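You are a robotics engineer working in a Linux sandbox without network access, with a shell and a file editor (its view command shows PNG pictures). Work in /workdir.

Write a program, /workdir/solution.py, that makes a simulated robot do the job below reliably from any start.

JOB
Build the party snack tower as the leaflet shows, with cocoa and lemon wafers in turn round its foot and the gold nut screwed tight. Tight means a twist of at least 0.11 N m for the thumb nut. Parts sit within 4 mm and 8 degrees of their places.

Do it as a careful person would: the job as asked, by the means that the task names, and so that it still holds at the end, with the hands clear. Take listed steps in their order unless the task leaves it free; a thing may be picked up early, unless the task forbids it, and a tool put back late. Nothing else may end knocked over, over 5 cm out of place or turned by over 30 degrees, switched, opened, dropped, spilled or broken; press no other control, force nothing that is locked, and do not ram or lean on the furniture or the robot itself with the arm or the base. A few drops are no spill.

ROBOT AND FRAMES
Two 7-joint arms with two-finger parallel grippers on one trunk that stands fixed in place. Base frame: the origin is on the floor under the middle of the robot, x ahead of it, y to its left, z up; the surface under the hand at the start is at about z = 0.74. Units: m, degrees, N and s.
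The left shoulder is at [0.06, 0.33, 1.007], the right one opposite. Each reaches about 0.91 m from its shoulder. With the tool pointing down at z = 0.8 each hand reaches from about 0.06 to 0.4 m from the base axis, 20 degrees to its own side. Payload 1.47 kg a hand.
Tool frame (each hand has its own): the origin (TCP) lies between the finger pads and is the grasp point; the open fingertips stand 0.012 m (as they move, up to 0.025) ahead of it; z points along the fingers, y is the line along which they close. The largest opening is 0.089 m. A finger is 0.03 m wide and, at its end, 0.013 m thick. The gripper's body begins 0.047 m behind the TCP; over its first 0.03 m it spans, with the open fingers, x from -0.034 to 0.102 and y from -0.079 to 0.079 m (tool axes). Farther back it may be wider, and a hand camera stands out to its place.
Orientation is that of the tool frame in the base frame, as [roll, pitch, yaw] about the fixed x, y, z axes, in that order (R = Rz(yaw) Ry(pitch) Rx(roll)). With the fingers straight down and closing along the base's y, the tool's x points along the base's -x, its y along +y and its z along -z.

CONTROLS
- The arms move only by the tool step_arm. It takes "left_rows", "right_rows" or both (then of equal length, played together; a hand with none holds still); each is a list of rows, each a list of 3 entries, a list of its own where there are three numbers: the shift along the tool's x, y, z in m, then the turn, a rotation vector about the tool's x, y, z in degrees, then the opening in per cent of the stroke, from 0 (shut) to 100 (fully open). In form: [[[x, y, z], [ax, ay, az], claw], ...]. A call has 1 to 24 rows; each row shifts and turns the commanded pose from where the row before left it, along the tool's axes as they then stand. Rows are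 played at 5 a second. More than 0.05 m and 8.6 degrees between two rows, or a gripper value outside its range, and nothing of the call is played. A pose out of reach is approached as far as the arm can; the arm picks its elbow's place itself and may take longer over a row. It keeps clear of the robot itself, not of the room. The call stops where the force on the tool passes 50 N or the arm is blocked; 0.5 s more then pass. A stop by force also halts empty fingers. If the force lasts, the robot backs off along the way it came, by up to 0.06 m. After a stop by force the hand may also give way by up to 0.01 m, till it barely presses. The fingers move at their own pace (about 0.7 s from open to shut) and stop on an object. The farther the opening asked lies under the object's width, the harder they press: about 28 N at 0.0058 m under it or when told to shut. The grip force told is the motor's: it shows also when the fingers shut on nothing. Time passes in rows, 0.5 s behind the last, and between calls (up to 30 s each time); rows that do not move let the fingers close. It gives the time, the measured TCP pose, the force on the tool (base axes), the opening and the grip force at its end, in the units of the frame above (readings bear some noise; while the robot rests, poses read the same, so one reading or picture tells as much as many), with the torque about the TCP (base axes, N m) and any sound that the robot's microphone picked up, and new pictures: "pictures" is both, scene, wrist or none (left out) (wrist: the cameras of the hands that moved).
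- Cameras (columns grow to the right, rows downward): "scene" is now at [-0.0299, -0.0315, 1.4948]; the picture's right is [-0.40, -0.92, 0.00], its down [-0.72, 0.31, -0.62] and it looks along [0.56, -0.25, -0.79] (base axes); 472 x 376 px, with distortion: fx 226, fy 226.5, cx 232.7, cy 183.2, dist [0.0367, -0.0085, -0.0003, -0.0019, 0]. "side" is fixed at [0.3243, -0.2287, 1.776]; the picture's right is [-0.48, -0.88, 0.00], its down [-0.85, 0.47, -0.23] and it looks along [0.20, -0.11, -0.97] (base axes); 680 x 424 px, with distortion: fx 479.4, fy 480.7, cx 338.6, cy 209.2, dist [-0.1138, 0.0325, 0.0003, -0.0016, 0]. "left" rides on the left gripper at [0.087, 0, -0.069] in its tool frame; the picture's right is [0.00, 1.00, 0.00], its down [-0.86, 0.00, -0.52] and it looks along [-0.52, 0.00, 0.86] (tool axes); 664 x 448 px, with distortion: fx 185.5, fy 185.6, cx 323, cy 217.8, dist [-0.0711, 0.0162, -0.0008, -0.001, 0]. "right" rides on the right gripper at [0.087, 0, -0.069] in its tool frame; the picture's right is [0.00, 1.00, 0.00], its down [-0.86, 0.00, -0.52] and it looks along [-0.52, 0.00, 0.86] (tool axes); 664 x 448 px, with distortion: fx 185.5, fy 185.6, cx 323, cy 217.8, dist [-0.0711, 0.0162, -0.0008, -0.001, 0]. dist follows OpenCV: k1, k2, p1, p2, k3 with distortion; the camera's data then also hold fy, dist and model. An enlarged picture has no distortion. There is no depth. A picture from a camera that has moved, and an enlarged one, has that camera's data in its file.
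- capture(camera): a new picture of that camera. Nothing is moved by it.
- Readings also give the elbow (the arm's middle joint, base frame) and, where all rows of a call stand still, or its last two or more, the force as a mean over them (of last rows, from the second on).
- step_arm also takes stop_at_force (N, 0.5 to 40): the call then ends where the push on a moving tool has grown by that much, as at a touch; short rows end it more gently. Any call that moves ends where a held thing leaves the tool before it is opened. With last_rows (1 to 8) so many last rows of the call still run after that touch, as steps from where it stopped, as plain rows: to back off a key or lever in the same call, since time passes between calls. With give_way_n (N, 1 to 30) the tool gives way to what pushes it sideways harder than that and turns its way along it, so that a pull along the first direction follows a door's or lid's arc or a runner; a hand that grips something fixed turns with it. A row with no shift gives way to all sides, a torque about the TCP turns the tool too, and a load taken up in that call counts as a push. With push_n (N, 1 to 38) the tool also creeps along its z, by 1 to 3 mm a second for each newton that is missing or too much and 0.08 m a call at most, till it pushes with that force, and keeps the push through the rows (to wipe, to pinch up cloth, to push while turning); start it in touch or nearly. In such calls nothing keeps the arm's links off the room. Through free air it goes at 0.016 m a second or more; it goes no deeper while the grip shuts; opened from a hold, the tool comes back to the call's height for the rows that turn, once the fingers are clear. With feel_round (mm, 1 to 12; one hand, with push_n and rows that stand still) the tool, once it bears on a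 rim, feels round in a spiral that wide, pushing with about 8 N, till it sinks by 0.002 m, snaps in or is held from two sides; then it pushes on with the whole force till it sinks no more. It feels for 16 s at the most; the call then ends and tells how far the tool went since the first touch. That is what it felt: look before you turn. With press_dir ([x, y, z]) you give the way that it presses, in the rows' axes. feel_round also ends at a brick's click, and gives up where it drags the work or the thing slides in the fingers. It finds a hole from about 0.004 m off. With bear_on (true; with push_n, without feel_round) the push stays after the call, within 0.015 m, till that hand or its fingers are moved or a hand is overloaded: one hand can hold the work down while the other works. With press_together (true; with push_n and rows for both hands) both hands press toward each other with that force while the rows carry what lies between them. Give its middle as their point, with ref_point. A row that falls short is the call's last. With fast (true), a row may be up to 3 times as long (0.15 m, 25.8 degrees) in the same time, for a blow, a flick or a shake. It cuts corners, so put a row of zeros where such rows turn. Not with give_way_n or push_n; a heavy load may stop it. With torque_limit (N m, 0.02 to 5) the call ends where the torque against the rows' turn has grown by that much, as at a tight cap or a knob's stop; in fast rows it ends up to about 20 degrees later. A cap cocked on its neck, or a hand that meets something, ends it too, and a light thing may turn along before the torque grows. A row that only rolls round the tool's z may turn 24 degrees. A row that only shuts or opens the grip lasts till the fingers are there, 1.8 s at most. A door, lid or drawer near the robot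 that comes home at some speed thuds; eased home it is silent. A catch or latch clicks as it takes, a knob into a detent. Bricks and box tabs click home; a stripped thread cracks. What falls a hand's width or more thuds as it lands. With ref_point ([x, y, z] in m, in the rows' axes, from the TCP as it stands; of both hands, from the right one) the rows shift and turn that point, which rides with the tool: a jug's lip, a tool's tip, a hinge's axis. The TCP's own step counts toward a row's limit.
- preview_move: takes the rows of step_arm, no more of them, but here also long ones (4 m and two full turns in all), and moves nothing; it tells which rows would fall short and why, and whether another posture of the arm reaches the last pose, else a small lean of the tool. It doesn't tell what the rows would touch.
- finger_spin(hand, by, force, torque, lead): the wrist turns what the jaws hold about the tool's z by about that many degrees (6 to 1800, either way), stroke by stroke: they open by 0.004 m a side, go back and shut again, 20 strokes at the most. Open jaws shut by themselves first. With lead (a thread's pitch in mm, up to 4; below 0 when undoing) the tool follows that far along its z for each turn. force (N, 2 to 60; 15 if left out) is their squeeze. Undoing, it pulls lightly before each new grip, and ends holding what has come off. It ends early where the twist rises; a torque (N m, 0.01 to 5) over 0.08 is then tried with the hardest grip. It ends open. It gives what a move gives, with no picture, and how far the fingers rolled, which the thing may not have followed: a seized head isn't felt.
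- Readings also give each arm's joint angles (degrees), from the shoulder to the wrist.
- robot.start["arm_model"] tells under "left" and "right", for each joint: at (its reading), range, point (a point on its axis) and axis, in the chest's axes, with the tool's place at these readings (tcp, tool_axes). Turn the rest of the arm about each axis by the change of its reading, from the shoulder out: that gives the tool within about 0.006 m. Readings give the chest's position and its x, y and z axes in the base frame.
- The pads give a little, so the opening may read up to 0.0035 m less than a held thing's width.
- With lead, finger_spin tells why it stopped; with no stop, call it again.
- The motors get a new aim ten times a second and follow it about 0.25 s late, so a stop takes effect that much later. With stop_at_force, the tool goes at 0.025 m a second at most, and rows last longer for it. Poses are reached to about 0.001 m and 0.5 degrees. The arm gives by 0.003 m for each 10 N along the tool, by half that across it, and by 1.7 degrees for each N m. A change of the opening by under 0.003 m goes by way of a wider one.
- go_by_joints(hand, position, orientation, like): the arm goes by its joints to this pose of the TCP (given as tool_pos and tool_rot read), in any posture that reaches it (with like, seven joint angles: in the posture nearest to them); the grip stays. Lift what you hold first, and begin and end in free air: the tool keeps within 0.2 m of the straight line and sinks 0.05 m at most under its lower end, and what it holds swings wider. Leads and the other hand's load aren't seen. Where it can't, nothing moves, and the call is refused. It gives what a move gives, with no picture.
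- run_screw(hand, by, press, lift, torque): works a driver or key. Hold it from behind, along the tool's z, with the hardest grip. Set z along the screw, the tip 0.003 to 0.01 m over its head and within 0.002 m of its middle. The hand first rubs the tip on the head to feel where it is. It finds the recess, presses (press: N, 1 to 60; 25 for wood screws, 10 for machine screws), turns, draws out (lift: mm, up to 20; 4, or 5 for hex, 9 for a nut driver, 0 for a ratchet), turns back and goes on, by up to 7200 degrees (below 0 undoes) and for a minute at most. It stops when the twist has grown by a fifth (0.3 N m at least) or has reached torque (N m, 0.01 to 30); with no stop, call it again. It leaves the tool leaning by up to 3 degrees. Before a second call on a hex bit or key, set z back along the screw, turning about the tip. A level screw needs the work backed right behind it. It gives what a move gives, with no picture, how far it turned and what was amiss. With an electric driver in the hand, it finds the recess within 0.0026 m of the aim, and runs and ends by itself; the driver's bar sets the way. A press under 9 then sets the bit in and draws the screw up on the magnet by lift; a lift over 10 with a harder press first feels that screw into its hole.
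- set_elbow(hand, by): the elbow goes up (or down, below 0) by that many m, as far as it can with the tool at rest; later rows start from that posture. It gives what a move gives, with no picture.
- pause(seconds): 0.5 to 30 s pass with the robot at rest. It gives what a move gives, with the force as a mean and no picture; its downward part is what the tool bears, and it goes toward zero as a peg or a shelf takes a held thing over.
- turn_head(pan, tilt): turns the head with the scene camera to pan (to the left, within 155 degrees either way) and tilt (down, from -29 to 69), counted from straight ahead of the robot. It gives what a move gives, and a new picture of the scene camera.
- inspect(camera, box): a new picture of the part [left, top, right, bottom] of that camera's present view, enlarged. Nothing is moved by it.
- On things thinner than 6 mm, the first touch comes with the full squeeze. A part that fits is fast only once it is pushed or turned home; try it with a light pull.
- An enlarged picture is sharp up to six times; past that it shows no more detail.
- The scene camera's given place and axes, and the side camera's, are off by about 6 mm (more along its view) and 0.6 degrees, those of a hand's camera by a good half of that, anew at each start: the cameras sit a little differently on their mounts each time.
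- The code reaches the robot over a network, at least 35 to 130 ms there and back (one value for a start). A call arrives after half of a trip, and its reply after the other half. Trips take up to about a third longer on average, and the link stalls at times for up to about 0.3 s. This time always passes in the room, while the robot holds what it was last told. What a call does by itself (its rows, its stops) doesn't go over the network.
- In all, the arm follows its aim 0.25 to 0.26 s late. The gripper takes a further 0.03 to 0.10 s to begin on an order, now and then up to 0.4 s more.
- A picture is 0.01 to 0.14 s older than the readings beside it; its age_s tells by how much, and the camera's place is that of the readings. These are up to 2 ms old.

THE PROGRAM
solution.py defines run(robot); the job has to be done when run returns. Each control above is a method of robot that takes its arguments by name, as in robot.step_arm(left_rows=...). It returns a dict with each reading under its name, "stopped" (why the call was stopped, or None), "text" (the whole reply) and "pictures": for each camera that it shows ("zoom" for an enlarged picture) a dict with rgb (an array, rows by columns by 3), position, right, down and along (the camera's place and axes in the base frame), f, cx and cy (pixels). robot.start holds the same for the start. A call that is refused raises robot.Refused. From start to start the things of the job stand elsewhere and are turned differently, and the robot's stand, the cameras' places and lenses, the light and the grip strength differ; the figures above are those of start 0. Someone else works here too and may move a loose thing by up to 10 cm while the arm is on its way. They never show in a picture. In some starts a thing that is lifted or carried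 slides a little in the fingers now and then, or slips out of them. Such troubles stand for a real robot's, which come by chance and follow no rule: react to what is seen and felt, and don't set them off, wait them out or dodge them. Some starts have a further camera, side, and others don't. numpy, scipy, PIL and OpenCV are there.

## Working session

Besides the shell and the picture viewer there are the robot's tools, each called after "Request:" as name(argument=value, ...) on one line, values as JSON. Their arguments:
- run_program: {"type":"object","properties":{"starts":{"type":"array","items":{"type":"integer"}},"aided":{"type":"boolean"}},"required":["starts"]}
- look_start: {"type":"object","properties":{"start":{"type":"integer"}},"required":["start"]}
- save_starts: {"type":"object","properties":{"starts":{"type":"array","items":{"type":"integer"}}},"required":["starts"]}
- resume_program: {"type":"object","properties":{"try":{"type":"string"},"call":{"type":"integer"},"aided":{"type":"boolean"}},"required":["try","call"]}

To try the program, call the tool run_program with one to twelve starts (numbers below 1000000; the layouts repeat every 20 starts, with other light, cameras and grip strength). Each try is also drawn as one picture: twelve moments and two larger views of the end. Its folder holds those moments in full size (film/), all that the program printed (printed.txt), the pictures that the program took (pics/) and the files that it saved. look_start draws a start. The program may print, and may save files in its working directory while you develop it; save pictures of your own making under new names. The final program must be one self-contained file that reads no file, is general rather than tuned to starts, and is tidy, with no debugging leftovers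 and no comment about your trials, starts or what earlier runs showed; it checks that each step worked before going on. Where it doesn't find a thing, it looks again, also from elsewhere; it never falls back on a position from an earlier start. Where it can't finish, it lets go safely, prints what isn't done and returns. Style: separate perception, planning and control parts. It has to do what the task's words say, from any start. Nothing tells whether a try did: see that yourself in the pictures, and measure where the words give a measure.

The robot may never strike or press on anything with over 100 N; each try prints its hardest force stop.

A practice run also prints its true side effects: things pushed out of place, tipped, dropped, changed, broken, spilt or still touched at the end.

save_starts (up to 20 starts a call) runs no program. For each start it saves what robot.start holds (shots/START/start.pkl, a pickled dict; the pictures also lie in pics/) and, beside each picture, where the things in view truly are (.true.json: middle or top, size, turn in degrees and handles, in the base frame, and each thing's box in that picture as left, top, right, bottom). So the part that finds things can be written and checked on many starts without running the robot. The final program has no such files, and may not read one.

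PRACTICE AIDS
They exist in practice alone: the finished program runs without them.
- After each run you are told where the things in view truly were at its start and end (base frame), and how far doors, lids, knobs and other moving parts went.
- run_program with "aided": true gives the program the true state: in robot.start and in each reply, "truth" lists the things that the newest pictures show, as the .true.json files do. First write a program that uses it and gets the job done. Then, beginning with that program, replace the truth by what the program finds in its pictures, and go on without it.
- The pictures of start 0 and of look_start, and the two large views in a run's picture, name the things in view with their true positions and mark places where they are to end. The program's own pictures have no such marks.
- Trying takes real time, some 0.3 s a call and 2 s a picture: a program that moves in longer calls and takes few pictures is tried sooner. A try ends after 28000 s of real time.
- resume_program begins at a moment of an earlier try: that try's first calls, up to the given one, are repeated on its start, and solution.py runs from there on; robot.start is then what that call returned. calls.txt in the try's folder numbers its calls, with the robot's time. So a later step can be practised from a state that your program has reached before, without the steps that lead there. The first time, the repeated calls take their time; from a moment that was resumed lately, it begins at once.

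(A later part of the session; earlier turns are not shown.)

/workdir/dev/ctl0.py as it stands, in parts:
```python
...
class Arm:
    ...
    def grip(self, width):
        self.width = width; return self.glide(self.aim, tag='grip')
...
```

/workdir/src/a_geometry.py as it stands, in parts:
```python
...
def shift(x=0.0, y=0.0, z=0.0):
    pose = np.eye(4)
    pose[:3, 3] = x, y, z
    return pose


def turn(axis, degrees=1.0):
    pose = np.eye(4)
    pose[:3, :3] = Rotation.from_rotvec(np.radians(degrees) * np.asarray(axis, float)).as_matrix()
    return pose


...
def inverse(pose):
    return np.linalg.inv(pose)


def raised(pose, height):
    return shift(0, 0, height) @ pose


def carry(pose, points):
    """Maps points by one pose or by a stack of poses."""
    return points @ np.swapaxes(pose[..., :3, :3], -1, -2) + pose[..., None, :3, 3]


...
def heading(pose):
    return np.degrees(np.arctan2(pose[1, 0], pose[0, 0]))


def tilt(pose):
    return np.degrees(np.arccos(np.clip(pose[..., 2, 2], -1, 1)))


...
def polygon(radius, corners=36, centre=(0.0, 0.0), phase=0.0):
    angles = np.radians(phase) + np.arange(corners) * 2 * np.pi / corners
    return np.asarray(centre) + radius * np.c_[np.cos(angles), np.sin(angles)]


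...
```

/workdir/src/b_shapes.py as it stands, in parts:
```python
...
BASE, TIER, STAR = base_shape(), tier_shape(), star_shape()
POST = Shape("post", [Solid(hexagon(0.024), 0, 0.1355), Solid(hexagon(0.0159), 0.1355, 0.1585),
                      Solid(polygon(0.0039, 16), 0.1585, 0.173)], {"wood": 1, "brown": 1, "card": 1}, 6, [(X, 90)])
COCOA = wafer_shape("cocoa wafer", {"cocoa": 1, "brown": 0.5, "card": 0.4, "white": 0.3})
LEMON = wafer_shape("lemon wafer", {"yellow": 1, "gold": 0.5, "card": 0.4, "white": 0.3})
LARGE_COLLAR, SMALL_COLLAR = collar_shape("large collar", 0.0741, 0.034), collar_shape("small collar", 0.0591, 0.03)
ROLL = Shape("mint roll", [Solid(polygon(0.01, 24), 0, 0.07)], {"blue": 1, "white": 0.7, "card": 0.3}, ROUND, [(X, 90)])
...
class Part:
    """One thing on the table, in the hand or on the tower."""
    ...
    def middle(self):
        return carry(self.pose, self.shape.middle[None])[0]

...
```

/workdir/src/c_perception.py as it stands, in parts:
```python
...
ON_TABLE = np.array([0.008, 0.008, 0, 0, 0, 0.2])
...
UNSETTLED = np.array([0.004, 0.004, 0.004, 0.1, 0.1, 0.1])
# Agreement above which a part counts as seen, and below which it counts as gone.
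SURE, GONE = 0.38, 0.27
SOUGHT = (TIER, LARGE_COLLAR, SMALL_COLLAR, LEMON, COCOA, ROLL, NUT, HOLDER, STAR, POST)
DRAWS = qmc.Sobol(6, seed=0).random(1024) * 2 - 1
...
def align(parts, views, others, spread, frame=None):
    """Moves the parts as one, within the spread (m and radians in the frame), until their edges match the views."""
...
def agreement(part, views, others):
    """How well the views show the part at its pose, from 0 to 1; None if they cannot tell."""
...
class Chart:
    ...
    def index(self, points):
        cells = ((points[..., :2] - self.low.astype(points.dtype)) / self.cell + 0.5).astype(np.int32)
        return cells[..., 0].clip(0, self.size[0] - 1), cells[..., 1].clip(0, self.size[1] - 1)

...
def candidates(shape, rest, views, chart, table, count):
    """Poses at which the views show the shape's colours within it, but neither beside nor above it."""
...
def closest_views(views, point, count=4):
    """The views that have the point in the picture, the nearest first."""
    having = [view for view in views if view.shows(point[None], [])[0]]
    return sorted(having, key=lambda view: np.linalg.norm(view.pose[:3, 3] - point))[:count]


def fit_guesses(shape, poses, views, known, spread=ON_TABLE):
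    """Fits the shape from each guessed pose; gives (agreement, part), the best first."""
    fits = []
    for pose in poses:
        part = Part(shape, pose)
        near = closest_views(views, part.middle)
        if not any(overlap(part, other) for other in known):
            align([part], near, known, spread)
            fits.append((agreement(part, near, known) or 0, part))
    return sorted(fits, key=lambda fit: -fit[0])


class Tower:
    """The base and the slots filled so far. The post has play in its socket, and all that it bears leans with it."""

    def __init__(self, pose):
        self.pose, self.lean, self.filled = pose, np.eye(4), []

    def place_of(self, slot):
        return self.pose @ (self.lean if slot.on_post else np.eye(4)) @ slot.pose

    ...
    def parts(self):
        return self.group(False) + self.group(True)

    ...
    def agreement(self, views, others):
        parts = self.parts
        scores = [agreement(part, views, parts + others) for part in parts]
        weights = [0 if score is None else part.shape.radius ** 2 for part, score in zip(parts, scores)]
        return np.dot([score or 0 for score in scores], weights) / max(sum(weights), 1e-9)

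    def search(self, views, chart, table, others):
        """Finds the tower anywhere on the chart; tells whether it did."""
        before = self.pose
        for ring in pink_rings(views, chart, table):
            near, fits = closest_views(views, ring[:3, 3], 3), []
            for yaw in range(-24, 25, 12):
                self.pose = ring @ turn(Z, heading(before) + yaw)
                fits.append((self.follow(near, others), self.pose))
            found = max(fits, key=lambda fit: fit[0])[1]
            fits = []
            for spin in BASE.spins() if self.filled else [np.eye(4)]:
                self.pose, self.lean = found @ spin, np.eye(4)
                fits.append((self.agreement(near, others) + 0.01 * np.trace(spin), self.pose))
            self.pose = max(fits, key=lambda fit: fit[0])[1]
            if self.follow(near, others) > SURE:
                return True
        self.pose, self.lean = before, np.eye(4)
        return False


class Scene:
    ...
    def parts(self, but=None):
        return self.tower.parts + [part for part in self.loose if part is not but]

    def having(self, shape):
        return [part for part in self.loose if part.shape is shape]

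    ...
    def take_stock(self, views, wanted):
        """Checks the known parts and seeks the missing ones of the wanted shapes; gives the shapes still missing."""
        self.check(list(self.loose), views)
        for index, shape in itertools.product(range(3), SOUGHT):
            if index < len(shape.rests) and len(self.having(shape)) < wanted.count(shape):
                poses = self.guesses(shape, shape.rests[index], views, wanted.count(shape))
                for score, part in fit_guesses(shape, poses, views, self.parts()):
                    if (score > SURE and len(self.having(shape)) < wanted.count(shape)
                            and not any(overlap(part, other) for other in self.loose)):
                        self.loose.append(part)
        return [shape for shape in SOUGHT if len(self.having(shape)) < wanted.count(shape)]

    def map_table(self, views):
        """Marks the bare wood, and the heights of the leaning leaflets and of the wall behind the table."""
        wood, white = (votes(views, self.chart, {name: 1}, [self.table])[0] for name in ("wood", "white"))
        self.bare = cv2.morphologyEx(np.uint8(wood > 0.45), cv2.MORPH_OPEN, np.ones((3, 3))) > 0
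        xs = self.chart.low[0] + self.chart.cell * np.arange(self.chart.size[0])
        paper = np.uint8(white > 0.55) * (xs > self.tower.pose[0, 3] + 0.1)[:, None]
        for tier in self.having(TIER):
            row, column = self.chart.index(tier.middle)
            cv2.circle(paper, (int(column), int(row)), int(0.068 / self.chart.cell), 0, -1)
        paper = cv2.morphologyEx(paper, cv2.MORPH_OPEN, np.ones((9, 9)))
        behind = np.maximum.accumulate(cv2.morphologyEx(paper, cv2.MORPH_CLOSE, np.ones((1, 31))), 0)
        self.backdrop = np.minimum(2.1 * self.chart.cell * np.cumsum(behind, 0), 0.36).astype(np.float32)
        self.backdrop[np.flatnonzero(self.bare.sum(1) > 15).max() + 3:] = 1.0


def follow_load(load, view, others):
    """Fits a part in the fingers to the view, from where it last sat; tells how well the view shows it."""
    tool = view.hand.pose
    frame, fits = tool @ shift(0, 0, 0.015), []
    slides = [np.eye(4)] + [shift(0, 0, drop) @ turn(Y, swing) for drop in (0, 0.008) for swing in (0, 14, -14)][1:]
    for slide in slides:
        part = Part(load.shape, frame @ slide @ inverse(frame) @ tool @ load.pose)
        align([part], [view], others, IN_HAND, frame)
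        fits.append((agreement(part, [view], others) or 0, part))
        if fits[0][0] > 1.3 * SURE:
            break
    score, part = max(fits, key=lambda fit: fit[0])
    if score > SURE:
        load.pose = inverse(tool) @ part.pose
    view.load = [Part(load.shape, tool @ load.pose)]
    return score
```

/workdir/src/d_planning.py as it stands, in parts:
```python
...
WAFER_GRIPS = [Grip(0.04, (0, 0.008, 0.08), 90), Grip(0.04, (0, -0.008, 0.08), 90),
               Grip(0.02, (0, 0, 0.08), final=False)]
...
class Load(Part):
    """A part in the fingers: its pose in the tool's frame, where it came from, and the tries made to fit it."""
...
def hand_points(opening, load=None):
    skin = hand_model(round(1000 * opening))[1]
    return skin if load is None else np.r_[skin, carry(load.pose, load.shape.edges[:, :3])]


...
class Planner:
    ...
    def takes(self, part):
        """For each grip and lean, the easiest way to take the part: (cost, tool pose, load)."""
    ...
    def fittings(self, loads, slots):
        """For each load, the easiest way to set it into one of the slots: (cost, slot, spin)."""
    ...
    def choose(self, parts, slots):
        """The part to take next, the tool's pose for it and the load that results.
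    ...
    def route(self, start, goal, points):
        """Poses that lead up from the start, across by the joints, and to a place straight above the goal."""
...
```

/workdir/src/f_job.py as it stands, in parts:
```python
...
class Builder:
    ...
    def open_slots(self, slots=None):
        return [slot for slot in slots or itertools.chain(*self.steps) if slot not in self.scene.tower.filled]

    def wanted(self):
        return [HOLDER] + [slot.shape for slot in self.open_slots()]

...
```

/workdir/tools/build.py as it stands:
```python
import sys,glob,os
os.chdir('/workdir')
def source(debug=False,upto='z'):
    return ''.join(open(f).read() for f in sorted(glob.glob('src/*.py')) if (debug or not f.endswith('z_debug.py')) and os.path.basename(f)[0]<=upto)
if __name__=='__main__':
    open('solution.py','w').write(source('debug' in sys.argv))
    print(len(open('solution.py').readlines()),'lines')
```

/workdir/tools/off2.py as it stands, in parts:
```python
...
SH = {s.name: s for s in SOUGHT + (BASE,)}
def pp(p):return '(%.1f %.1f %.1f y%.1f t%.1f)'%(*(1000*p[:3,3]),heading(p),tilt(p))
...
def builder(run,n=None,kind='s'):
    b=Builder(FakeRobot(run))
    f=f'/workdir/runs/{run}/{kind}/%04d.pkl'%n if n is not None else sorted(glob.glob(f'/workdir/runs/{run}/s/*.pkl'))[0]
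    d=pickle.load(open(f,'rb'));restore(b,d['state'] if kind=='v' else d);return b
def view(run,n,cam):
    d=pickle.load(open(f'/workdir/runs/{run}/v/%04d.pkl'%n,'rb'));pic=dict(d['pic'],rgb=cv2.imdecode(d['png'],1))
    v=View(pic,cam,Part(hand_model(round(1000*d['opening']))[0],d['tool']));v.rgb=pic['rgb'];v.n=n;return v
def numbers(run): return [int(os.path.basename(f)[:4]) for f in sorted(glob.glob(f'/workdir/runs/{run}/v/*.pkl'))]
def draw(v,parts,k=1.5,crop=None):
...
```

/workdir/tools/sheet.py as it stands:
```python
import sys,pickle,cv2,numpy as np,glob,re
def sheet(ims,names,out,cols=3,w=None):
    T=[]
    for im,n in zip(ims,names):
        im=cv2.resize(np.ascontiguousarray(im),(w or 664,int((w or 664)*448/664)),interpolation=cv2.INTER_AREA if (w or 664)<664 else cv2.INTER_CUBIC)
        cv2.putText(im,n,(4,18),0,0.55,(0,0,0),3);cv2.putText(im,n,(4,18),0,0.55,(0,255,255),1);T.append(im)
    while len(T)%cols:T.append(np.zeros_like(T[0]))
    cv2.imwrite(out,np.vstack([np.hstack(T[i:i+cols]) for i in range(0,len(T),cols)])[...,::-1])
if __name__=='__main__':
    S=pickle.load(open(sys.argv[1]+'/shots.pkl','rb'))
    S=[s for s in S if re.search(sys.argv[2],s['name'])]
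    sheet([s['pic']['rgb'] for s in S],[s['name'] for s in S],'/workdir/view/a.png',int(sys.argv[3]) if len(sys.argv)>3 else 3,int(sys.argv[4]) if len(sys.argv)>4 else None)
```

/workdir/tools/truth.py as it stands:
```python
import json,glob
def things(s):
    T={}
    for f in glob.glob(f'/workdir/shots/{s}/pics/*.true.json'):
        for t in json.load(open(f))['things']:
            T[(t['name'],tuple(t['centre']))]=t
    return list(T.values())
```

View /workdir/view/a.png

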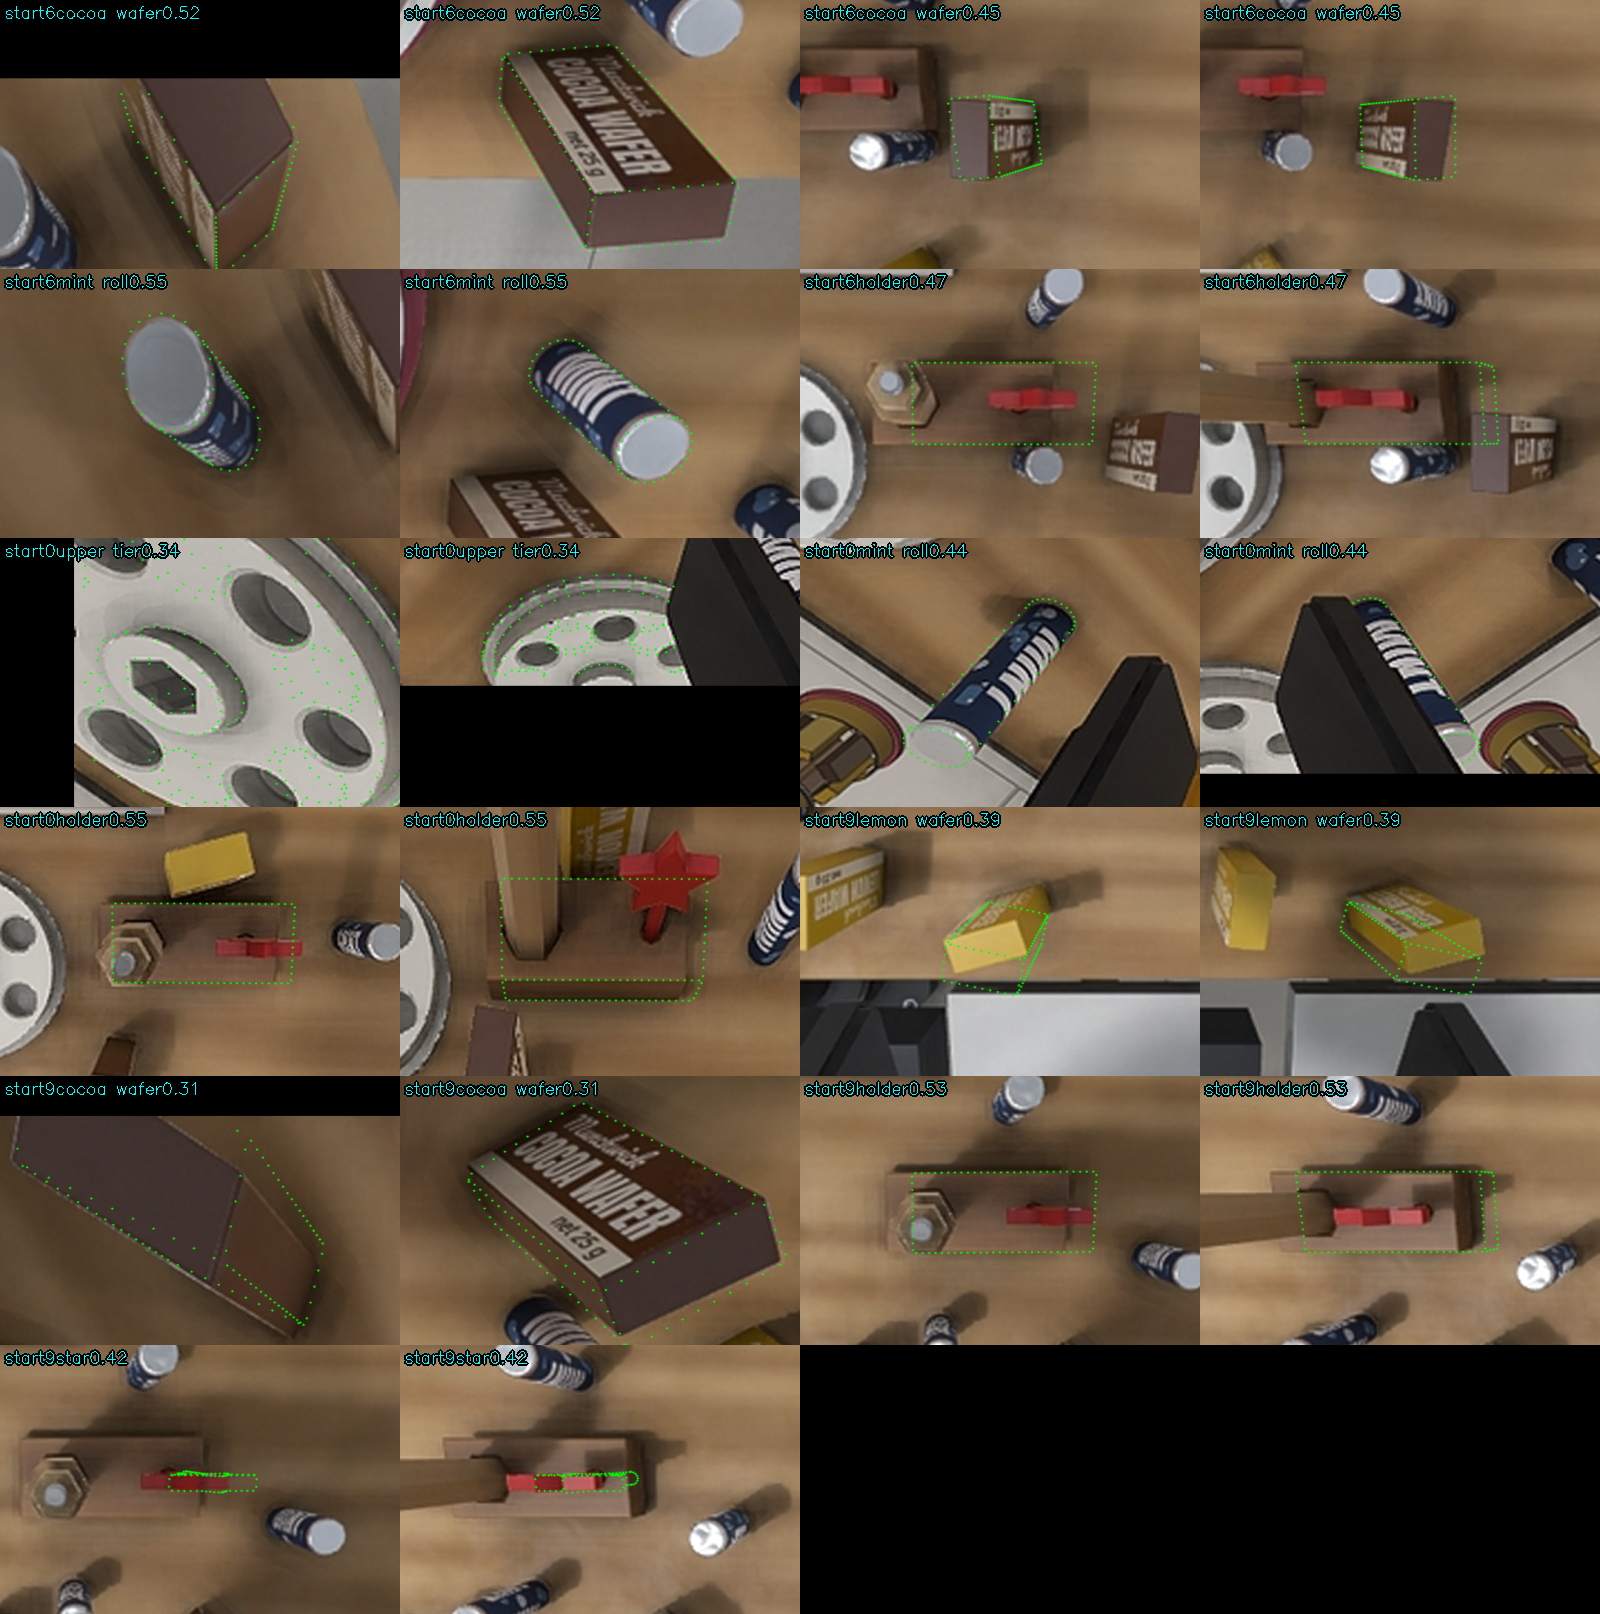

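```bash
cd /workdir && python3 - <<'EOF'
import re
p='src/c_perception.py';s=open(p).read()
old=s[s.index('def fit_guesses('):s.index('class Tower:')]
new='''def fit_from(shape, pose, views, known, spread):
    part = Part(shape, pose)
    align([part], views, known, spread)
    return agreement(part, views, known) or 0, part


def best_of(fits):
    return max(fits, key=lambda fit: fit[0])


def fit_guesses(shape, poses, views, known, spread=ON_TABLE):
    """Fits the shape from each guessed pose; gives (agreement, part), the best first."""
    guesses = [Part(shape, pose) for pose in poses]
    fits = [fit_from(shape, guess.pose, closest_views(views, guess.middle), known, spread)
            for guess in guesses if not any(overlap(guess, other) for other in known)]
    return sorted(fits, key=lambda fit: -fit[0])


def polish(fit, views, known):
    """Fits a part on the table anew from poses round about, for as long as that makes a doubtful fit better."""
    for _ in range(3):
        score, part = fit
        if not GONE / 1.3 < score < CLEAR:
            break
        near, frame = closest_views(views, part.middle), shift(*part.middle) @ turn(Z, heading(part.pose))
        fit = best_of([fit] + [fit_from(part.shape, frame @ restart @ inverse(frame) @ part.pose, near, known, ON_TABLE)
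                               for restart in RESTARTS])
        if fit[0] < score + 0.02:
            break
    return fit


'''
s=s.replace(old,new)
s=s.replace('''# Agreement above which a part counts as seen, and below which it counts as gone.
SURE, GONE = 0.38, 0.27
''','''RESTARTS = [shift(*offset) for offset in polygon(0.013, 4)] + [turn(Z, yaw) for yaw in (0, -22, 22)]
# Agreement above which a fit is beyond doubt, above which a part counts as seen, and below which it counts as gone.
CLEAR, SURE, GONE = 0.6, 0.38, 0.27
''')
old=s[s.index("                for score, part in fit_guesses(shape, poses"):s.index("        return [shape for shape in SOUGHT if len(self.having")]
new='''                fits = fit_guesses(shape, poses, views, self.parts())[:wanted.count(shape) + 2]
                for score, part in sorted((polish(fit, views, self.parts()) for fit in fits), key=lambda fit: -fit[0]):
                    if (score > SURE and len(self.having(shape)) < wanted.count(shape)
                            and not any(overlap(part, other) for other in self.parts())):
                        self.loose.append(part)
'''
s=s.replace(old,new)
s=s.replace("found = max(fits, key=lambda fit: fit[0])[1]","found = best_of(fits)[1]").replace("self.pose = max(fits, key=lambda fit: fit[0])[1]","self.pose = best_of(fits)[1]").replace("score, part = max(fits, key=lambda fit: fit[0])","score, part = best_of(fits)")
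open(p,'w').write(s)
EOF
cat > tools/t2.py <<'EOF'
from off2 import *
TRUE={'tower base':BASE,'six-sided post':POST,'cocoa wafer':COCOA,'lemon wafer':LEMON,'upper tier':TIER,'mint roll':ROLL,'large gold collar':LARGE_COLLAR}
for run in sys.argv[1:]:
    b=builder(run);N=numbers(run);V=[view(run,n,b.arm.camera) for n in N[:1]+N[4:12]]
    b.scene.loose=[];b.scene.tower.filled=[];t=time.time();miss=b.scene.take_stock(V,b.wanted());print(run,[m.name for m in miss],'%.1fs'%(time.time()-t))
    T=things(int(run.split('start')[1])%20);out=[]
    for p in b.scene.loose:
        near=closest_views(V,p.middle);a=agreement(p,near,b.scene.parts())
        tt=[np.linalg.norm(np.array(t['centre'])[:2]-p.middle[:2]) for t in T if TRUE.get(t['name']) is p.shape]
        out.append('%s:%d%s'%(p.shape.name[:4],100*a,'(%.1f)'%(1000*min(tt)) if tt else ''))
    print(' '.join(out))
EOF
cd tools && export OMP_NUM_THREADS=1; (python3 t2.py 014_start0 014_start6 & python3 t2.py 014_start9 014_start15; wait)
```

```text
014_start9 [] 16.0s
uppe:61(0.7) larg:71(0.9) smal:68 lemo:70(1.2) lemo:68(0.6) lemo:64(1.6) coco:72(0.4) coco:69(0.9) coco:66(1.2) mint:70(1.1) mint:67(0.4) mint:64(0.5) mint:63(0.7) mint:61(0.4) mint:60(0.5) nut:68 hold:77 star:71 post:63(0.8)
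014_start15 [] 16.4s
uppe:57(0.4) larg:65(0.5) smal:66 lemo:68(0.4) lemo:67(0.9) lemo:67(1.2) coco:68(0.7) coco:67(0.3) coco:65(0.6) mint:69(0.7) mint:68(1.0) mint:66(0.8) mint:61(0.7) mint:61(0.7) mint:59(0.6) nut:66 hold:65 star:68 post:64(0.2)
014_start0 [] 17.8s
uppe:64(0.3) larg:77(0.4) smal:75 lemo:72(0.1) lemo:69(0.6) lemo:42(14.6) coco:73(0.3) coco:71(0.7) coco:71(0.4) mint:69(0.2) mint:68(0.4) mint:63(0.7) mint:62(1.3) mint:61(0.1) mint:61(1.3) nut:68 hold:69 star:71 post:68(0.4)
014_start6 [] 16.2s
uppe:59(1.0) larg:68(1.5) smal:67 lemo:68(0.5) lemo:65(0.9) lemo:64(1.5) coco:70(0.9) coco:65(1.2) coco:63(1.2) mint:69(0.9) mint:68(0.9) mint:63(0.7) mint:62(1.5) mint:63(0.9) mint:60(0.2) nut:62 hold:74 star:66 post:64(0.5)
```

```bash
cd /workdir/tools && export OMP_NUM_THREADS=1; cat > t3.py <<'EOF'
from off2 import *
run='014_start0'
b=builder(run);N=numbers(run);V=[view(run,n,b.arm.camera) for n in N[:1]+N[4:12]]
b.scene.loose=[];b.scene.take_stock(V,b.wanted())
print([(t['name'],t['centre'],t.get('turn')) for t in things(0) if 'lemon' in t['name']])
ims=[]
for p in b.scene.having(LEMON):
    near=closest_views(V,p.middle);a=agreement(p,near,b.scene.parts());print(pp(p.pose),a)
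    if a<.55:
        ims=[draw(v,[p],3,(p.middle,90)) for v in near]
        f=polish((a,p),V,b.scene.parts(but=p));print(f[0],pp(f[1].pose))
for c in candidates(LEMON,np.eye(4),V,b.scene.chart,b.scene.table,7):print(pp(c))
sheet(ims,['']*4,'/workdir/view/a.png',4,400)
EOF
python3 t3.py
```

```text
[('lemon wafer', [0.447, -0.552, 0.786], None), ('lemon wafer', [0.403, -0.64, 0.786], None), ('lemon wafer', [0.732, -0.522, 0.786], None)]
(731.9 -522.0 739.2 y105.7 t0.0) 0.7278513714236494
(447.3 -552.5 739.2 y9.1 t0.0) 0.6974573308434002
(397.0 -653.3 739.2 y151.3 t0.0) 0.4201255506505318
0.42100179611060945 (396.9 -653.2 739.2 y151.4 t0.0)
(446.0 -556.0 739.2 y23.5 t0.0)
(734.0 -523.0 739.2 y105.6 t0.0)
(401.0 -646.0 739.2 y140.8 t0.0)
(680.0 -145.0 739.2 y58.7 t0.0)
(773.0 311.0 739.2 y70.4 t0.0)
(620.0 332.0 739.2 y0.0 t0.0)
(434.0 122.0 739.2 y105.6 t0.0)
```

View /workdir/view/a.png

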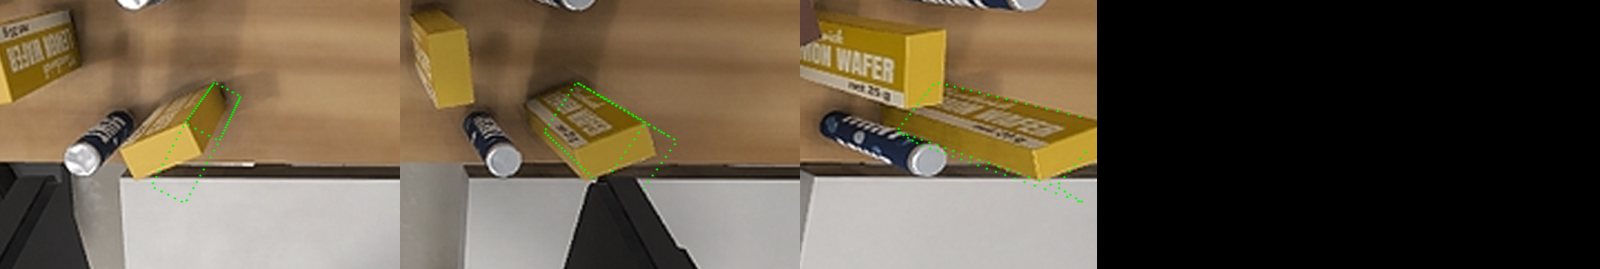

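```bash
cd /workdir && python3 - <<'EOF'
p='src/c_perception.py';s=open(p).read()
s=s.replace('''RESTARTS = [shift(*offset) for offset in polygon(0.013, 4)] + [turn(Z, yaw) for yaw in (0, -22, 22)]
# Agreement above which a fit is beyond doubt, above which a part counts as seen, and below which it counts as gone.
CLEAR, SURE, GONE = 0.6, 0.38, 0.27
''','''RESTARTS = [shift(*offset) @ turn(Z, yaw) for offset in [(0, 0), *polygon(0.013, 4)] for yaw in (0, -28, 28)]
# Agreement above which a fit is beyond doubt, shows a new part, confirms a known one, and below which that is gone.
CLEAR, FOUND, SURE, GONE = 0.58, 0.47, 0.38, 0.27
''')
old=s[s.index("            if index < len(shape.rests) and len(self.having(shape)) <"):s.index("        return [shape for shape in SOUGHT if len(self.having")]
new='''            lacking = wanted.count(shape) - len(self.having(shape))
            if index < len(shape.rests) and lacking > 0:
                poses = self.guesses(shape, shape.rests[index], views, wanted.count(shape))
                for fit in fit_guesses(shape, poses, views, self.parts())[:lacking + 2]:
                    if len(self.having(shape)) < wanted.count(shape):
                        score, part = polish(fit, views, self.parts())
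                        if score > FOUND and not any(overlap(part, other) for other in self.parts()):
                            self.loose.append(part)
'''
s=s.replace(old,new)
open(p,'w').write(s)
EOF
cd tools && export OMP_NUM_THREADS=1; (python3 t2.py 014_start0 014_start6 & python3 t2.py 014_start9 014_start15; wait)
cat > t4.py <<'EOF'
from off2 import *
ims=[]
for run in sys.argv[1:]:
    b=builder(run);N=numbers(run);V=[view(run,n,b.arm.camera) for n in N[:1]+N[4:12]]
    s=b.scene;s.map_table(V)
    im=np.dstack([s.bare*120,np.minimum(s.backdrop/0.36,1)*255,(s.backdrop>0.9)*255]).astype(np.uint8)
    for p in s.parts(): im[s.chart.index(carry(p.pose,p.shape.cloud))]=255
    ims.append(im[::-1,::-1]);ims.append(cv2.imread(f'/workdir/runs/{run}/o/%04d_stock.jpg'%N[6])[...,::-1])
sheet(ims,['']*8,'/workdir/view/a.png',4,400)
EOF
python3 t4.py 014_start0 014_start6 014_start9 014_start15
```

```text
014_start0 [] 27.4s
uppe:64(0.3) larg:77(0.4) smal:75 lemo:72(0.1) lemo:69(0.6) lemo:73(0.3) coco:73(0.3) coco:71(0.7) coco:71(0.4) mint:69(0.2) mint:68(0.4) mint:63(0.7) mint:62(1.3) mint:61(0.1) mint:61(1.3) nut:68 hold:69 star:71 post:68(0.4)
014_start6 [] 25.0s
uppe:59(1.0) larg:68(1.5) smal:67 lemo:68(0.5) lemo:65(0.9) lemo:64(1.5) coco:70(0.9) coco:65(1.2) coco:63(1.6) mint:69(0.9) mint:68(0.9) mint:63(0.7) mint:62(1.5) mint:60(0.2) mint:62(0.9) nut:62 hold:73 star:67 post:64(0.5)
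014_start9 [] 23.6s
uppe:61(0.7) larg:71(0.9) smal:68 lemo:70(1.2) lemo:68(0.6) lemo:64(1.6) coco:72(0.4) coco:69(0.9) coco:66(1.2) mint:70(1.1) mint:67(0.4) mint:64(0.5) mint:63(0.7) mint:61(0.4) mint:60(0.5) nut:68 hold:77 star:70 post:63(0.8)
014_start15 [] 30.8s
uppe:57(0.4) larg:65(0.5) smal:66 lemo:68(0.4) lemo:67(0.9) lemo:67(1.2) coco:68(0.7) coco:67(0.3) coco:65(0.6) mint:69(0.7) mint:68(1.0) mint:66(0.8) mint:61(0.7) mint:61(0.7) mint:60(0.5) nut:66 hold:65 star:68 post:64(0.2)
```

View /workdir/view/a.png

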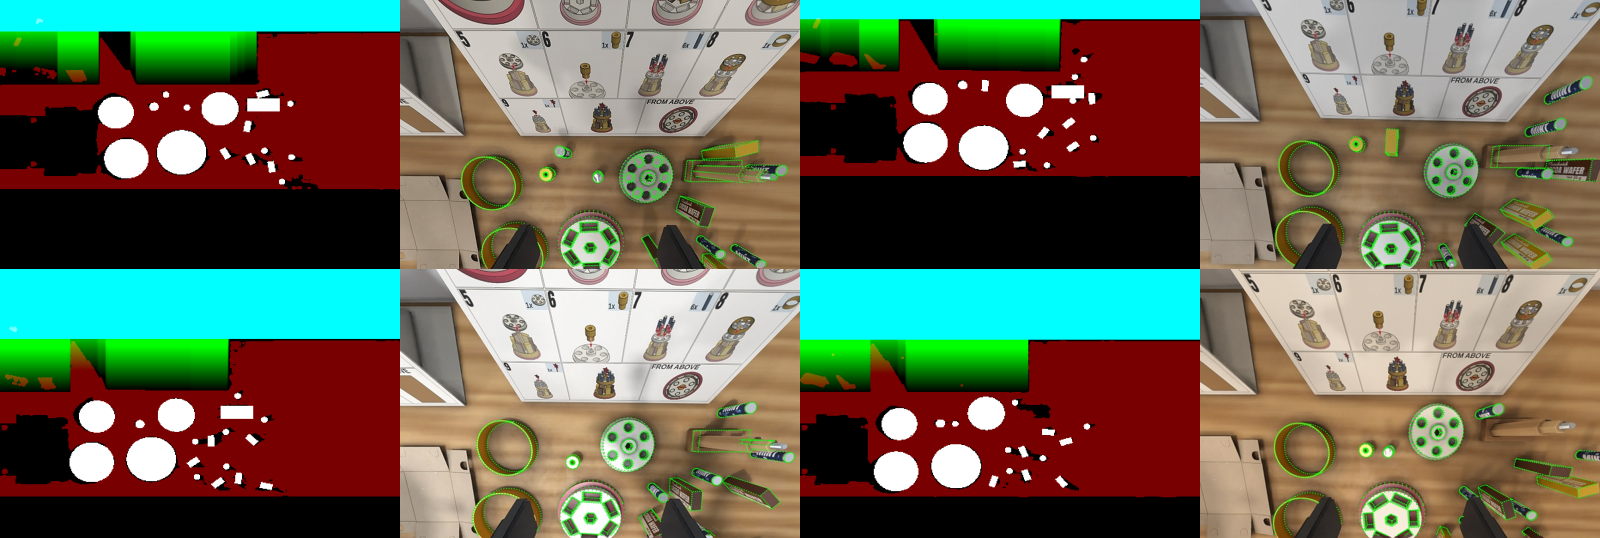

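```bash
cd /workdir && python3 - <<'EOF'
p='src/c_perception.py';s=open(p).read()
old=s[s.index("        paper = cv2.morphologyEx(paper, cv2.MORPH_OPEN"):s.index("        self.backdrop[np.flatnonzero(self.bare.sum(1)")]
new='''        paper = cv2.morphologyEx(paper, cv2.MORPH_OPEN, np.ones((9, 9)))
        paper[np.flatnonzero(self.bare.sum(1) > 15).max():] = 0
        covered = paper.any(0)
        front = np.percentile(xs[paper.argmax(0)[covered]], 15) if covered.any() else np.inf
        self.backdrop = np.outer(np.clip(2.1 * (xs - front), 0, 0.36), np.convolve(covered, np.ones(5), "same") > 0)
'''
s=s.replace(old,new)
open(p,'w').write(s)
EOF
cd tools && export OMP_NUM_THREADS=1; python3 t4.py 014_start0 014_start6 014_start9 014_start15; cd ..; echo '{"steps": 2}' > dev/cfg.json; python3 tools/build.py debug
```

```text
1712 lines
```

View /workdir/view/a.png

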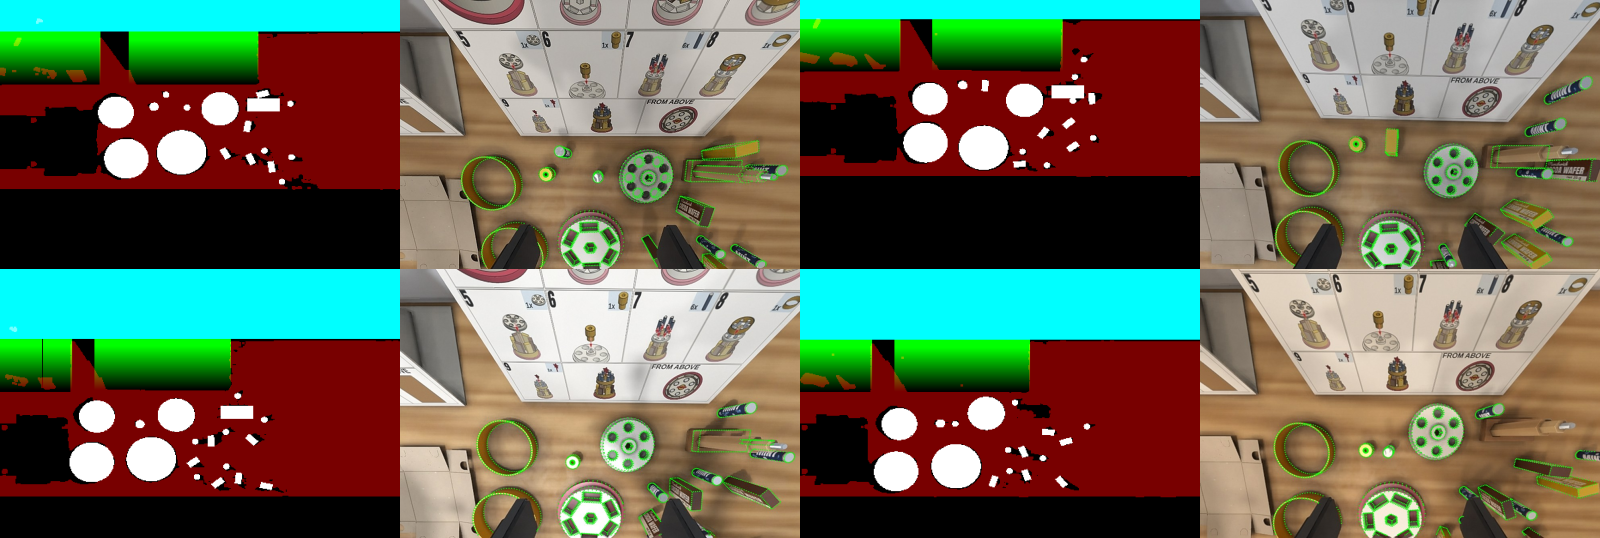

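```bash
cd /workdir/tools && export OMP_NUM_THREADS=1; cat > t5.py <<'EOF'
from off2 import *
for run in sys.argv[1:]:
    b=builder(run);N=numbers(run);s=b.scene
    f=f'/workdir/dev/{run}_loose.pkl'
    V=[view(run,n,b.arm.camera) for n in N[:1]+N[4:12]]
    if not os.path.exists(f):
        s.loose=[];s.take_stock(V,b.wanted());pickle.dump([(p.shape.name,p.pose) for p in s.loose],open(f,'wb'))
    s.loose=[Part(SH[n],p) for n,p in pickle.load(open(f,'rb'))];s.map_table(V)
    aim=b.arm.aim;P=b.planner;print(run)
    for step in b.steps:
        while b.open_slots(step):
            slots=b.open_slots(step);t=time.time()
            parts=[p for p in s.loose if any(p.shape is x.shape for x in slots)]
            part,tool,load=P.choose(parts,slots)
            w=P.route(aim,raised(tool,0.06),hand_points(0.06))
            ct=[o[0] for o in P.takes(part) if np.allclose(o[1],tool)][0]
            s.loose.remove(part)
            c,slot,spin=P.fittings([load],slots)[0]
            if slot is None: print(part.shape.name,'needs regrasp',pp(tool));slot=[x for x in slots if x.shape is part.shape][0];s.tower.filled.append(slot);continue
            goal=s.tower.place_of(slot)@spin@shift(0,0,slot.over)@inverse(load.pose)
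            w2=P.route(tool,goal,hand_points(load.grip.width,load));aim=goal
            s.tower.filled.append(slot)
            print('  %s take %.0f y%.0f t%.0f w%d fit %.0f y%.0f | %d %d up%.2f %.1fs'%(part.shape.name[:7],ct,heading(tool),180-tilt(tool),1000*load.grip.width,c,heading(goal),len(w),len(w2),w2[0][2,3]-tool[2,3],time.time()-t))
EOF
(python3 t5.py 014_start6 > /tmp/a 2>&1 & python3 t5.py 014_start15 >/tmp/b 2>&1; wait); cat /tmp/a /tmp/b
```

```text
014_start6
  post take 4 y-150 t15 w24 fit 4 y-86 | 2 2 up0.11 1.6s
  cocoa w take 4 y54 t15 w40 fit 4 y64 | 2 2 up0.03 3.1s
  lemon w take 4 y41 t15 w40 fit 4 y-116 | 2 2 up0.03 2.9s
  cocoa w take 2 y6 t0 w40 fit 9 y4 | 2 2 up0.15 1.8s
  lemon w take 2 y38 t0 w40 fit 13 y-56 | 2 2 up0.05 2.1s
  lemon w take 8 y-94 t15 w40 fit 29 y4 | 2 2 up0.03 1.4s
  cocoa w take 7 y-96 t30 w40 fit 30 y124 | 2 2 up0.11 0.9s
  large c take 4 y179 t19 w2 fit 4 y60 | 2 2 up0.19 1.7s
  upper t take 2 y-151 t0 w32 fit 5 y154 | 2 2 up0.05 1.1s
nut needs regrasp (763.2 -167.6 780.5 y-59.3 t160.0)
  mint ro take 2 y29 t0 w20 fit 3 y-116 | 2 2 up0.05 7.6s
  mint ro take 2 y31 t0 w20 fit 3 y4 | 2 2 up0.05 5.0s
  mint ro take 3 y-135 t0 w20 fit 3 y-56 | 2 2 up0.11 3.4s
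  mint ro take 3 y1 t0 w20 fit 9 y94 | 2 2 up0.15 2.4s
  mint ro take 8 y-16 t15 w20 fit 11 y94 | 2 2 up0.05 1.3s
  mint ro take 8 y-166 t45 w20 fit 36 y-41 | 2 2 up0.19 1.0s
  small c take 2 y-120 t0 w2 fit 2 y64 | 2 2 up0.05 1.1s
  star take 8 y90 t15 w8 fit 4 y154 | 2 2 up0.05 0.9s
014_start15
  post take 2 y89 t0 w24 fit 2 y124 | 2 2 up0.11 2.0s
  lemon w take 4 y-162 t15 w40 fit 4 y34 | 2 2 up0.15 4.0s
  cocoa w take 2 y-6 t0 w40 fit 13 y-86 | 2 2 up0.05 2.9s
  lemon w take 7 y-70 t15 w40 fit 8 y-86 | 2 2 up0.19 1.9s
  cocoa w take 3 y111 t0 w40 fit 13 y154 | 2 2 up0.11 1.3s
  lemon w take 14 y-109 t30 w40 fit 34 y-26 | 2 2 up0.19 1.4s
Traceback (most recent call last):
  File "/workdir/tools/t5.py", line 21, in <module>
    w2=P.route(tool,goal,hand_points(load.grip.width,load));aim=goal
  File "<string>", line 1139, in route
off2.Mishap: there is no clear way through the air
```

```bash
cd /workdir/tools && export OMP_NUM_THREADS=1; sed -i 's|            w2=P.route(tool,goal,hand_points(load.grip.width,load));aim=goal|            try: w2=P.route(tool,goal,hand_points(load.grip.width,load));aim=goal\n            except Mishap:\n                print("NOROUTE",pp(part.pose),pp(tool),pp(goal));w2=[tool]\n                for g in (tool,goal): j,m=P.kinematics.solve(np.array([raised(g,h) for h in (0,.05,.11,.19,.3)]));print(np.degrees(j).round(),m.round())|' t5.py
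(python3 t5.py 014_start15 > /tmp/a 2>&1 & python3 t5.py 014_start0 014_start9 >/tmp/b 2>&1; wait); tail -n +7 /tmp/a; cat /tmp/b
```

```text
  lemon w take 14 y-109 t30 w40 fit 34 y-26 | 2 2 up0.19 1.5s
NOROUTE (267.6 -517.4 738.7 y39.5 t0.0) (275.0 -526.4 832.3 y-50.5 t165.0) (274.4 -185.8 884.3 y-146.0 t165.0)
[[-44. -10.   0. 150.   2.  55.   5.]
 [-44. -16.   0. 146.   2.  65.   6.]
 [-44. -21.   0. 140.   2.  76.   6.]
 [-44. -24.   0. 129.   2.  90.   6.]
 [-44. -21.   0. 109.   2. 107.   7.]] [18. 22. 28. 39. 53.]
[[ 34. -55.   0. 177.   0.  43. 180.]
 [ 34. -60.   0. 170.   0.  55. 180.]
 [ 34. -61.   0. 161.   0.  65. 180.]
 [ 34. -58.   0. 146.   0.  76. 180.]
 [ 34. -49.   0. 124.   0.  90. 180.]] [-9. -8. -8. -8. -8.]
  cocoa w take 4 y-50 t15 w40 fit inf y-146 | 2 1 up0.00 2.1s
  large c take 4 y-76 t19 w2 fit 4 y-82 | 2 2 up0.03 1.7s
  upper t take 2 y-90 t0 w32 fit 5 y-116 | 2 2 up0.11 1.4s
  nut take 2 y-90 t0 w30 fit 3 y124 | 2 2 up0.11 1.0s
  mint ro take 2 y-180 t0 w20 fit 3 y34 | 2 2 up0.05 11.6s
  mint ro take 2 y30 t0 w20 fit 3 y-86 | 2 2 up0.05 8.8s
  mint ro take 2 y-150 t0 w20 fit 3 y-26 | 2 2 up0.05 7.1s
  mint ro take 3 y15 t0 w20 fit 9 y-176 | 2 2 up0.08 5.3s
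  mint ro take 4 y106 t0 w20 fit 9 y-176 | 2 2 up0.03 3.2s
  mint ro take 6 y-1 t15 w20 fit 15 y124 | 2 2 up0.03 1.7s
  small c take 2 y-180 t0 w2 fit 2 y94 | 2 2 up0.03 1.5s
  star take 2 y-91 t0 w8 fit 2 y-176 | 2 2 up0.05 1.3s
014_start0
  post take 2 y90 t0 w24 fit 2 y153 | 2 2 up0.15 2.4s
  cocoa w take 4 y80 t15 w40 fit 4 y63 | 2 2 up0.05 3.8s
  cocoa w take 4 y115 t15 w40 fit 4 y-57 | 2 2 up0.11 3.4s
  cocoa w take 4 y-60 t15 w40 fit 7 y-177 | 2 2 up0.08 2.9s
  lemon w take 3 y-81 t0 w40 fit 13 y-57 | 2 2 up0.11 2.5s
  lemon w take 9 y23 t0 w40 fit 13 y63 | 2 2 up0.11 1.9s
  lemon w take 5 y-164 t15 w40 fit 29 y3 | 2 2 up0.11 1.5s
  large c take 4 y30 t19 w2 fit 4 y58 | 2 2 up0.15 2.0s
  upper t take 2 y-150 t0 w32 fit 5 y153 | 2 2 up0.08 1.7s
  nut take 2 y-60 t0 w30 fit 3 y123 | 2 2 up0.05 1.4s
  mint ro take 2 y180 t0 w20 fit 3 y3 | 2 2 up0.08 13.1s
  mint ro take 2 y30 t0 w20 fit 3 y-117 | 2 2 up0.05 9.4s
  mint ro take 2 y-136 t0 w20 fit 3 y-57 | 2 2 up0.05 6.2s
  mint ro take 2 y-180 t0 w20 fit 9 y-27 | 2 2 up0.05 4.7s
  mint ro take 2 y-149 t0 w20 fit 13 y-27 | 2 2 up0.05 2.6s
  mint ro take 4 y106 t15 w20 fit 15 y-87 | 2 2 up0.11 1.1s
  small c take 2 y-119 t0 w2 fit 2 y63 | 2 2 up0.05 1.1s
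  star take 2 y-91 t0 w8 fit 2 y153 | 2 2 up0.05 0.9s
014_start9
  post take 2 y150 t0 w24 fit 2 y-94 | 2 2 up0.11 1.2s
  cocoa w take 4 y93 t15 w40 fit 4 y116 | 2 2 up0.15 3.4s
  cocoa w take 4 y-43 t15 w40 fit 4 y-4 | 2 2 up0.11 2.0s
  cocoa w take 6 y-148 t0 w40 fit 12 y56 | 2 2 up0.05 1.6s
  lemon w take 5 y16 t15 w40 fit 15 y56 | 2 2 up0.05 1.7s
  lemon w take 8 y84 t15 w40 fit 29 y116 | 2 2 up0.11 1.2s
lemon wafer needs regrasp (268.5 -371.2 832.5 y-50.3 t150.0)
  large c take 4 y30 t19 w2 fit 4 y112 | 2 2 up0.05 1.1s
  upper t take 2 y-89 t0 w32 fit 5 y-94 | 2 2 up0.08 0.7s
  nut take 2 y-15 t0 w30 fit 3 y-64 | 2 2 up0.15 0.8s
  mint ro take 2 y-135 t0 w20 fit 3 y-124 | 2 2 up0.05 8.1s
  mint ro take 2 y30 t0 w20 fit 3 y-64 | 2 2 up0.05 5.2s
  mint ro take 2 y30 t0 w20 fit 3 y176 | 2 2 up0.11 5.9s
  mint ro take 2 y-163 t0 w20 fit 9 y-94 | 2 2 up0.05 3.5s
  mint ro take 4 y-15 t15 w20 fit 11 y-94 | 2 2 up0.03 2.9s
  mint ro take 7 y16 t15 w20 fit 15 y-34 | 2 2 up0.24 2.0s
  small c take 2 y179 t0 w2 fit 2 y116 | 2 2 up0.03 1.0s
  star take 2 y90 t0 w8 fit 2 y-94 | 2 2 up0.05 0.8s
```

```bash
cd /workdir/tools && export OMP_NUM_THREADS=1; cat > t6.py <<'EOF'
from off2 import *
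b=builder('014_start15');s=b.scene;P=b.planner;s.loose=[]
print(b.arm.robot.start['arm_model']['right']['range'])
print([t for t in things(0) if 'base' in t['name']])
B=[[t['centre'] for t in things(k) if 'base' in t['name']][0] for k in range(20)]
print(sorted([(round(float(np.hypot(c[0]-.06,c[1]+.33)),3),k) for k,c in enumerate(B)]))
c=min(B,key=lambda c:np.hypot(c[0]-.06,c[1]+.33));print(c)
s.backdrop[:]=0
slots=b.steps[1]
for yaw in range(0,180,15):
    ang=np.degrees(np.arctan2(-.33-c[1],.06-c[0]))
    s.tower.pose=shift(c[0],c[1],s.table)@turn(Z,ang-90+yaw)
    s.tower.filled=b.steps[0]+slots[1:]
    loads=[Load(Part(COCOA,np.eye(4)),t,g) for g in WAFER_GRIPS[:1] for t in g.tools[3:8]]+[Load(Part(COCOA,np.eye(4)),t,g) for g in WAFER_GRIPS[1:2] for t in g.tools[3:8]]
    f=P.fittings(loads,slots[:1])
    s.tower.filled=b.steps[0];g=P.fittings(loads,slots[:1])
    print(yaw,[round(float(x[0]),0) for x in f],[round(float(x[0]),0) for x in g])
EOF
python3 t6.py
```

```text
[[-175.0, 175.0], [-116.0, 118.0], [-175.0, 175.0], [-3.0, 181.0], [-175.0, 175.0], [-95.0, 178.0], [-175.0, 175.0]]
[{'name': 'tower base', 'centre': [0.504, -0.238, 0.757], 'size': [0.17, 0.17, 0.034], 'yaw': -87.0, 'tilt': 0, 'foot_top_z': [0.74, 0.774], 'box': [182, 141, 274, 229]}]
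[(0.324, 15), (0.326, 13), (0.326, 16), (0.33, 3), (0.331, 8), (0.338, 1), (0.343, 17), (0.356, 9), (0.361, 4), (0.361, 7), (0.368, 18), (0.383, 5), (0.383, 14), (0.407, 19), (0.427, 2), (0.427, 12), (0.444, 10), (0.453, 0), (0.469, 6), (0.485, 11)]
[0.329, -0.15, 0.757]
0 [inf, inf, inf, inf, inf, inf, inf, inf, inf, inf] [inf, inf, inf, inf, inf, inf, inf, 14.0, inf, inf]
15 [inf, inf, inf, inf, inf, inf, inf, inf, inf, inf] [inf, inf, inf, inf, inf, inf, inf, 13.0, inf, inf]
30 [inf, inf, inf, inf, inf, inf, inf, inf, inf, inf] [inf, inf, inf, inf, inf, inf, inf, 13.0, inf, inf]
45 [inf, inf, 18.0, inf, inf, inf, inf, inf, inf, inf] [inf, inf, 13.0, inf, inf, inf, inf, 17.0, inf, inf]
60 [inf, inf, 17.0, 33.0, 34.0, 34.0, 33.0, inf, inf, inf] [10.0, 9.0, 12.0, 20.0, 11.0, 10.0, 8.0, 12.0, 19.0, 11.0]
75 [inf, inf, 15.0, 17.0, 31.0, 31.0, 17.0, inf, inf, inf] [6.0, 7.0, 11.0, 17.0, 7.0, 6.0, 6.0, 11.0, 13.0, 8.0]
90 [inf, inf, 14.0, 15.0, 30.0, 30.0, 15.0, inf, inf, inf] [6.0, 5.0, 10.0, 15.0, 7.0, 6.0, 4.0, 10.0, 11.0, 7.0]
105 [inf, inf, 13.0, 29.0, 30.0, 30.0, 29.0, inf, inf, inf] [6.0, 5.0, 9.0, 15.0, 7.0, 6.0, 4.0, 9.0, 11.0, 7.0]
120 [inf, inf, 13.0, 29.0, 30.0, 30.0, 29.0, inf, inf, inf] [6.0, 5.0, 9.0, 15.0, 7.0, 6.0, 4.0, 9.0, 15.0, 7.0]
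135 [inf, inf, 13.0, 29.0, 31.0, 30.0, 29.0, inf, inf, inf] [6.0, 5.0, 9.0, 15.0, 8.0, 6.0, 4.0, 13.0, 15.0, 8.0]
150 [inf, inf, 13.0, 31.0, 34.0, 30.0, 29.0, inf, inf, inf] [6.0, 5.0, 9.0, 17.0, 11.0, 6.0, 4.0, 9.0, 17.0, 10.0]
165 [inf, inf, 17.0, inf, inf, 30.0, 15.0, inf, inf, inf] [6.0, 5.0, 13.0, inf, inf, 6.0, 4.0, 13.0, inf, inf]
```

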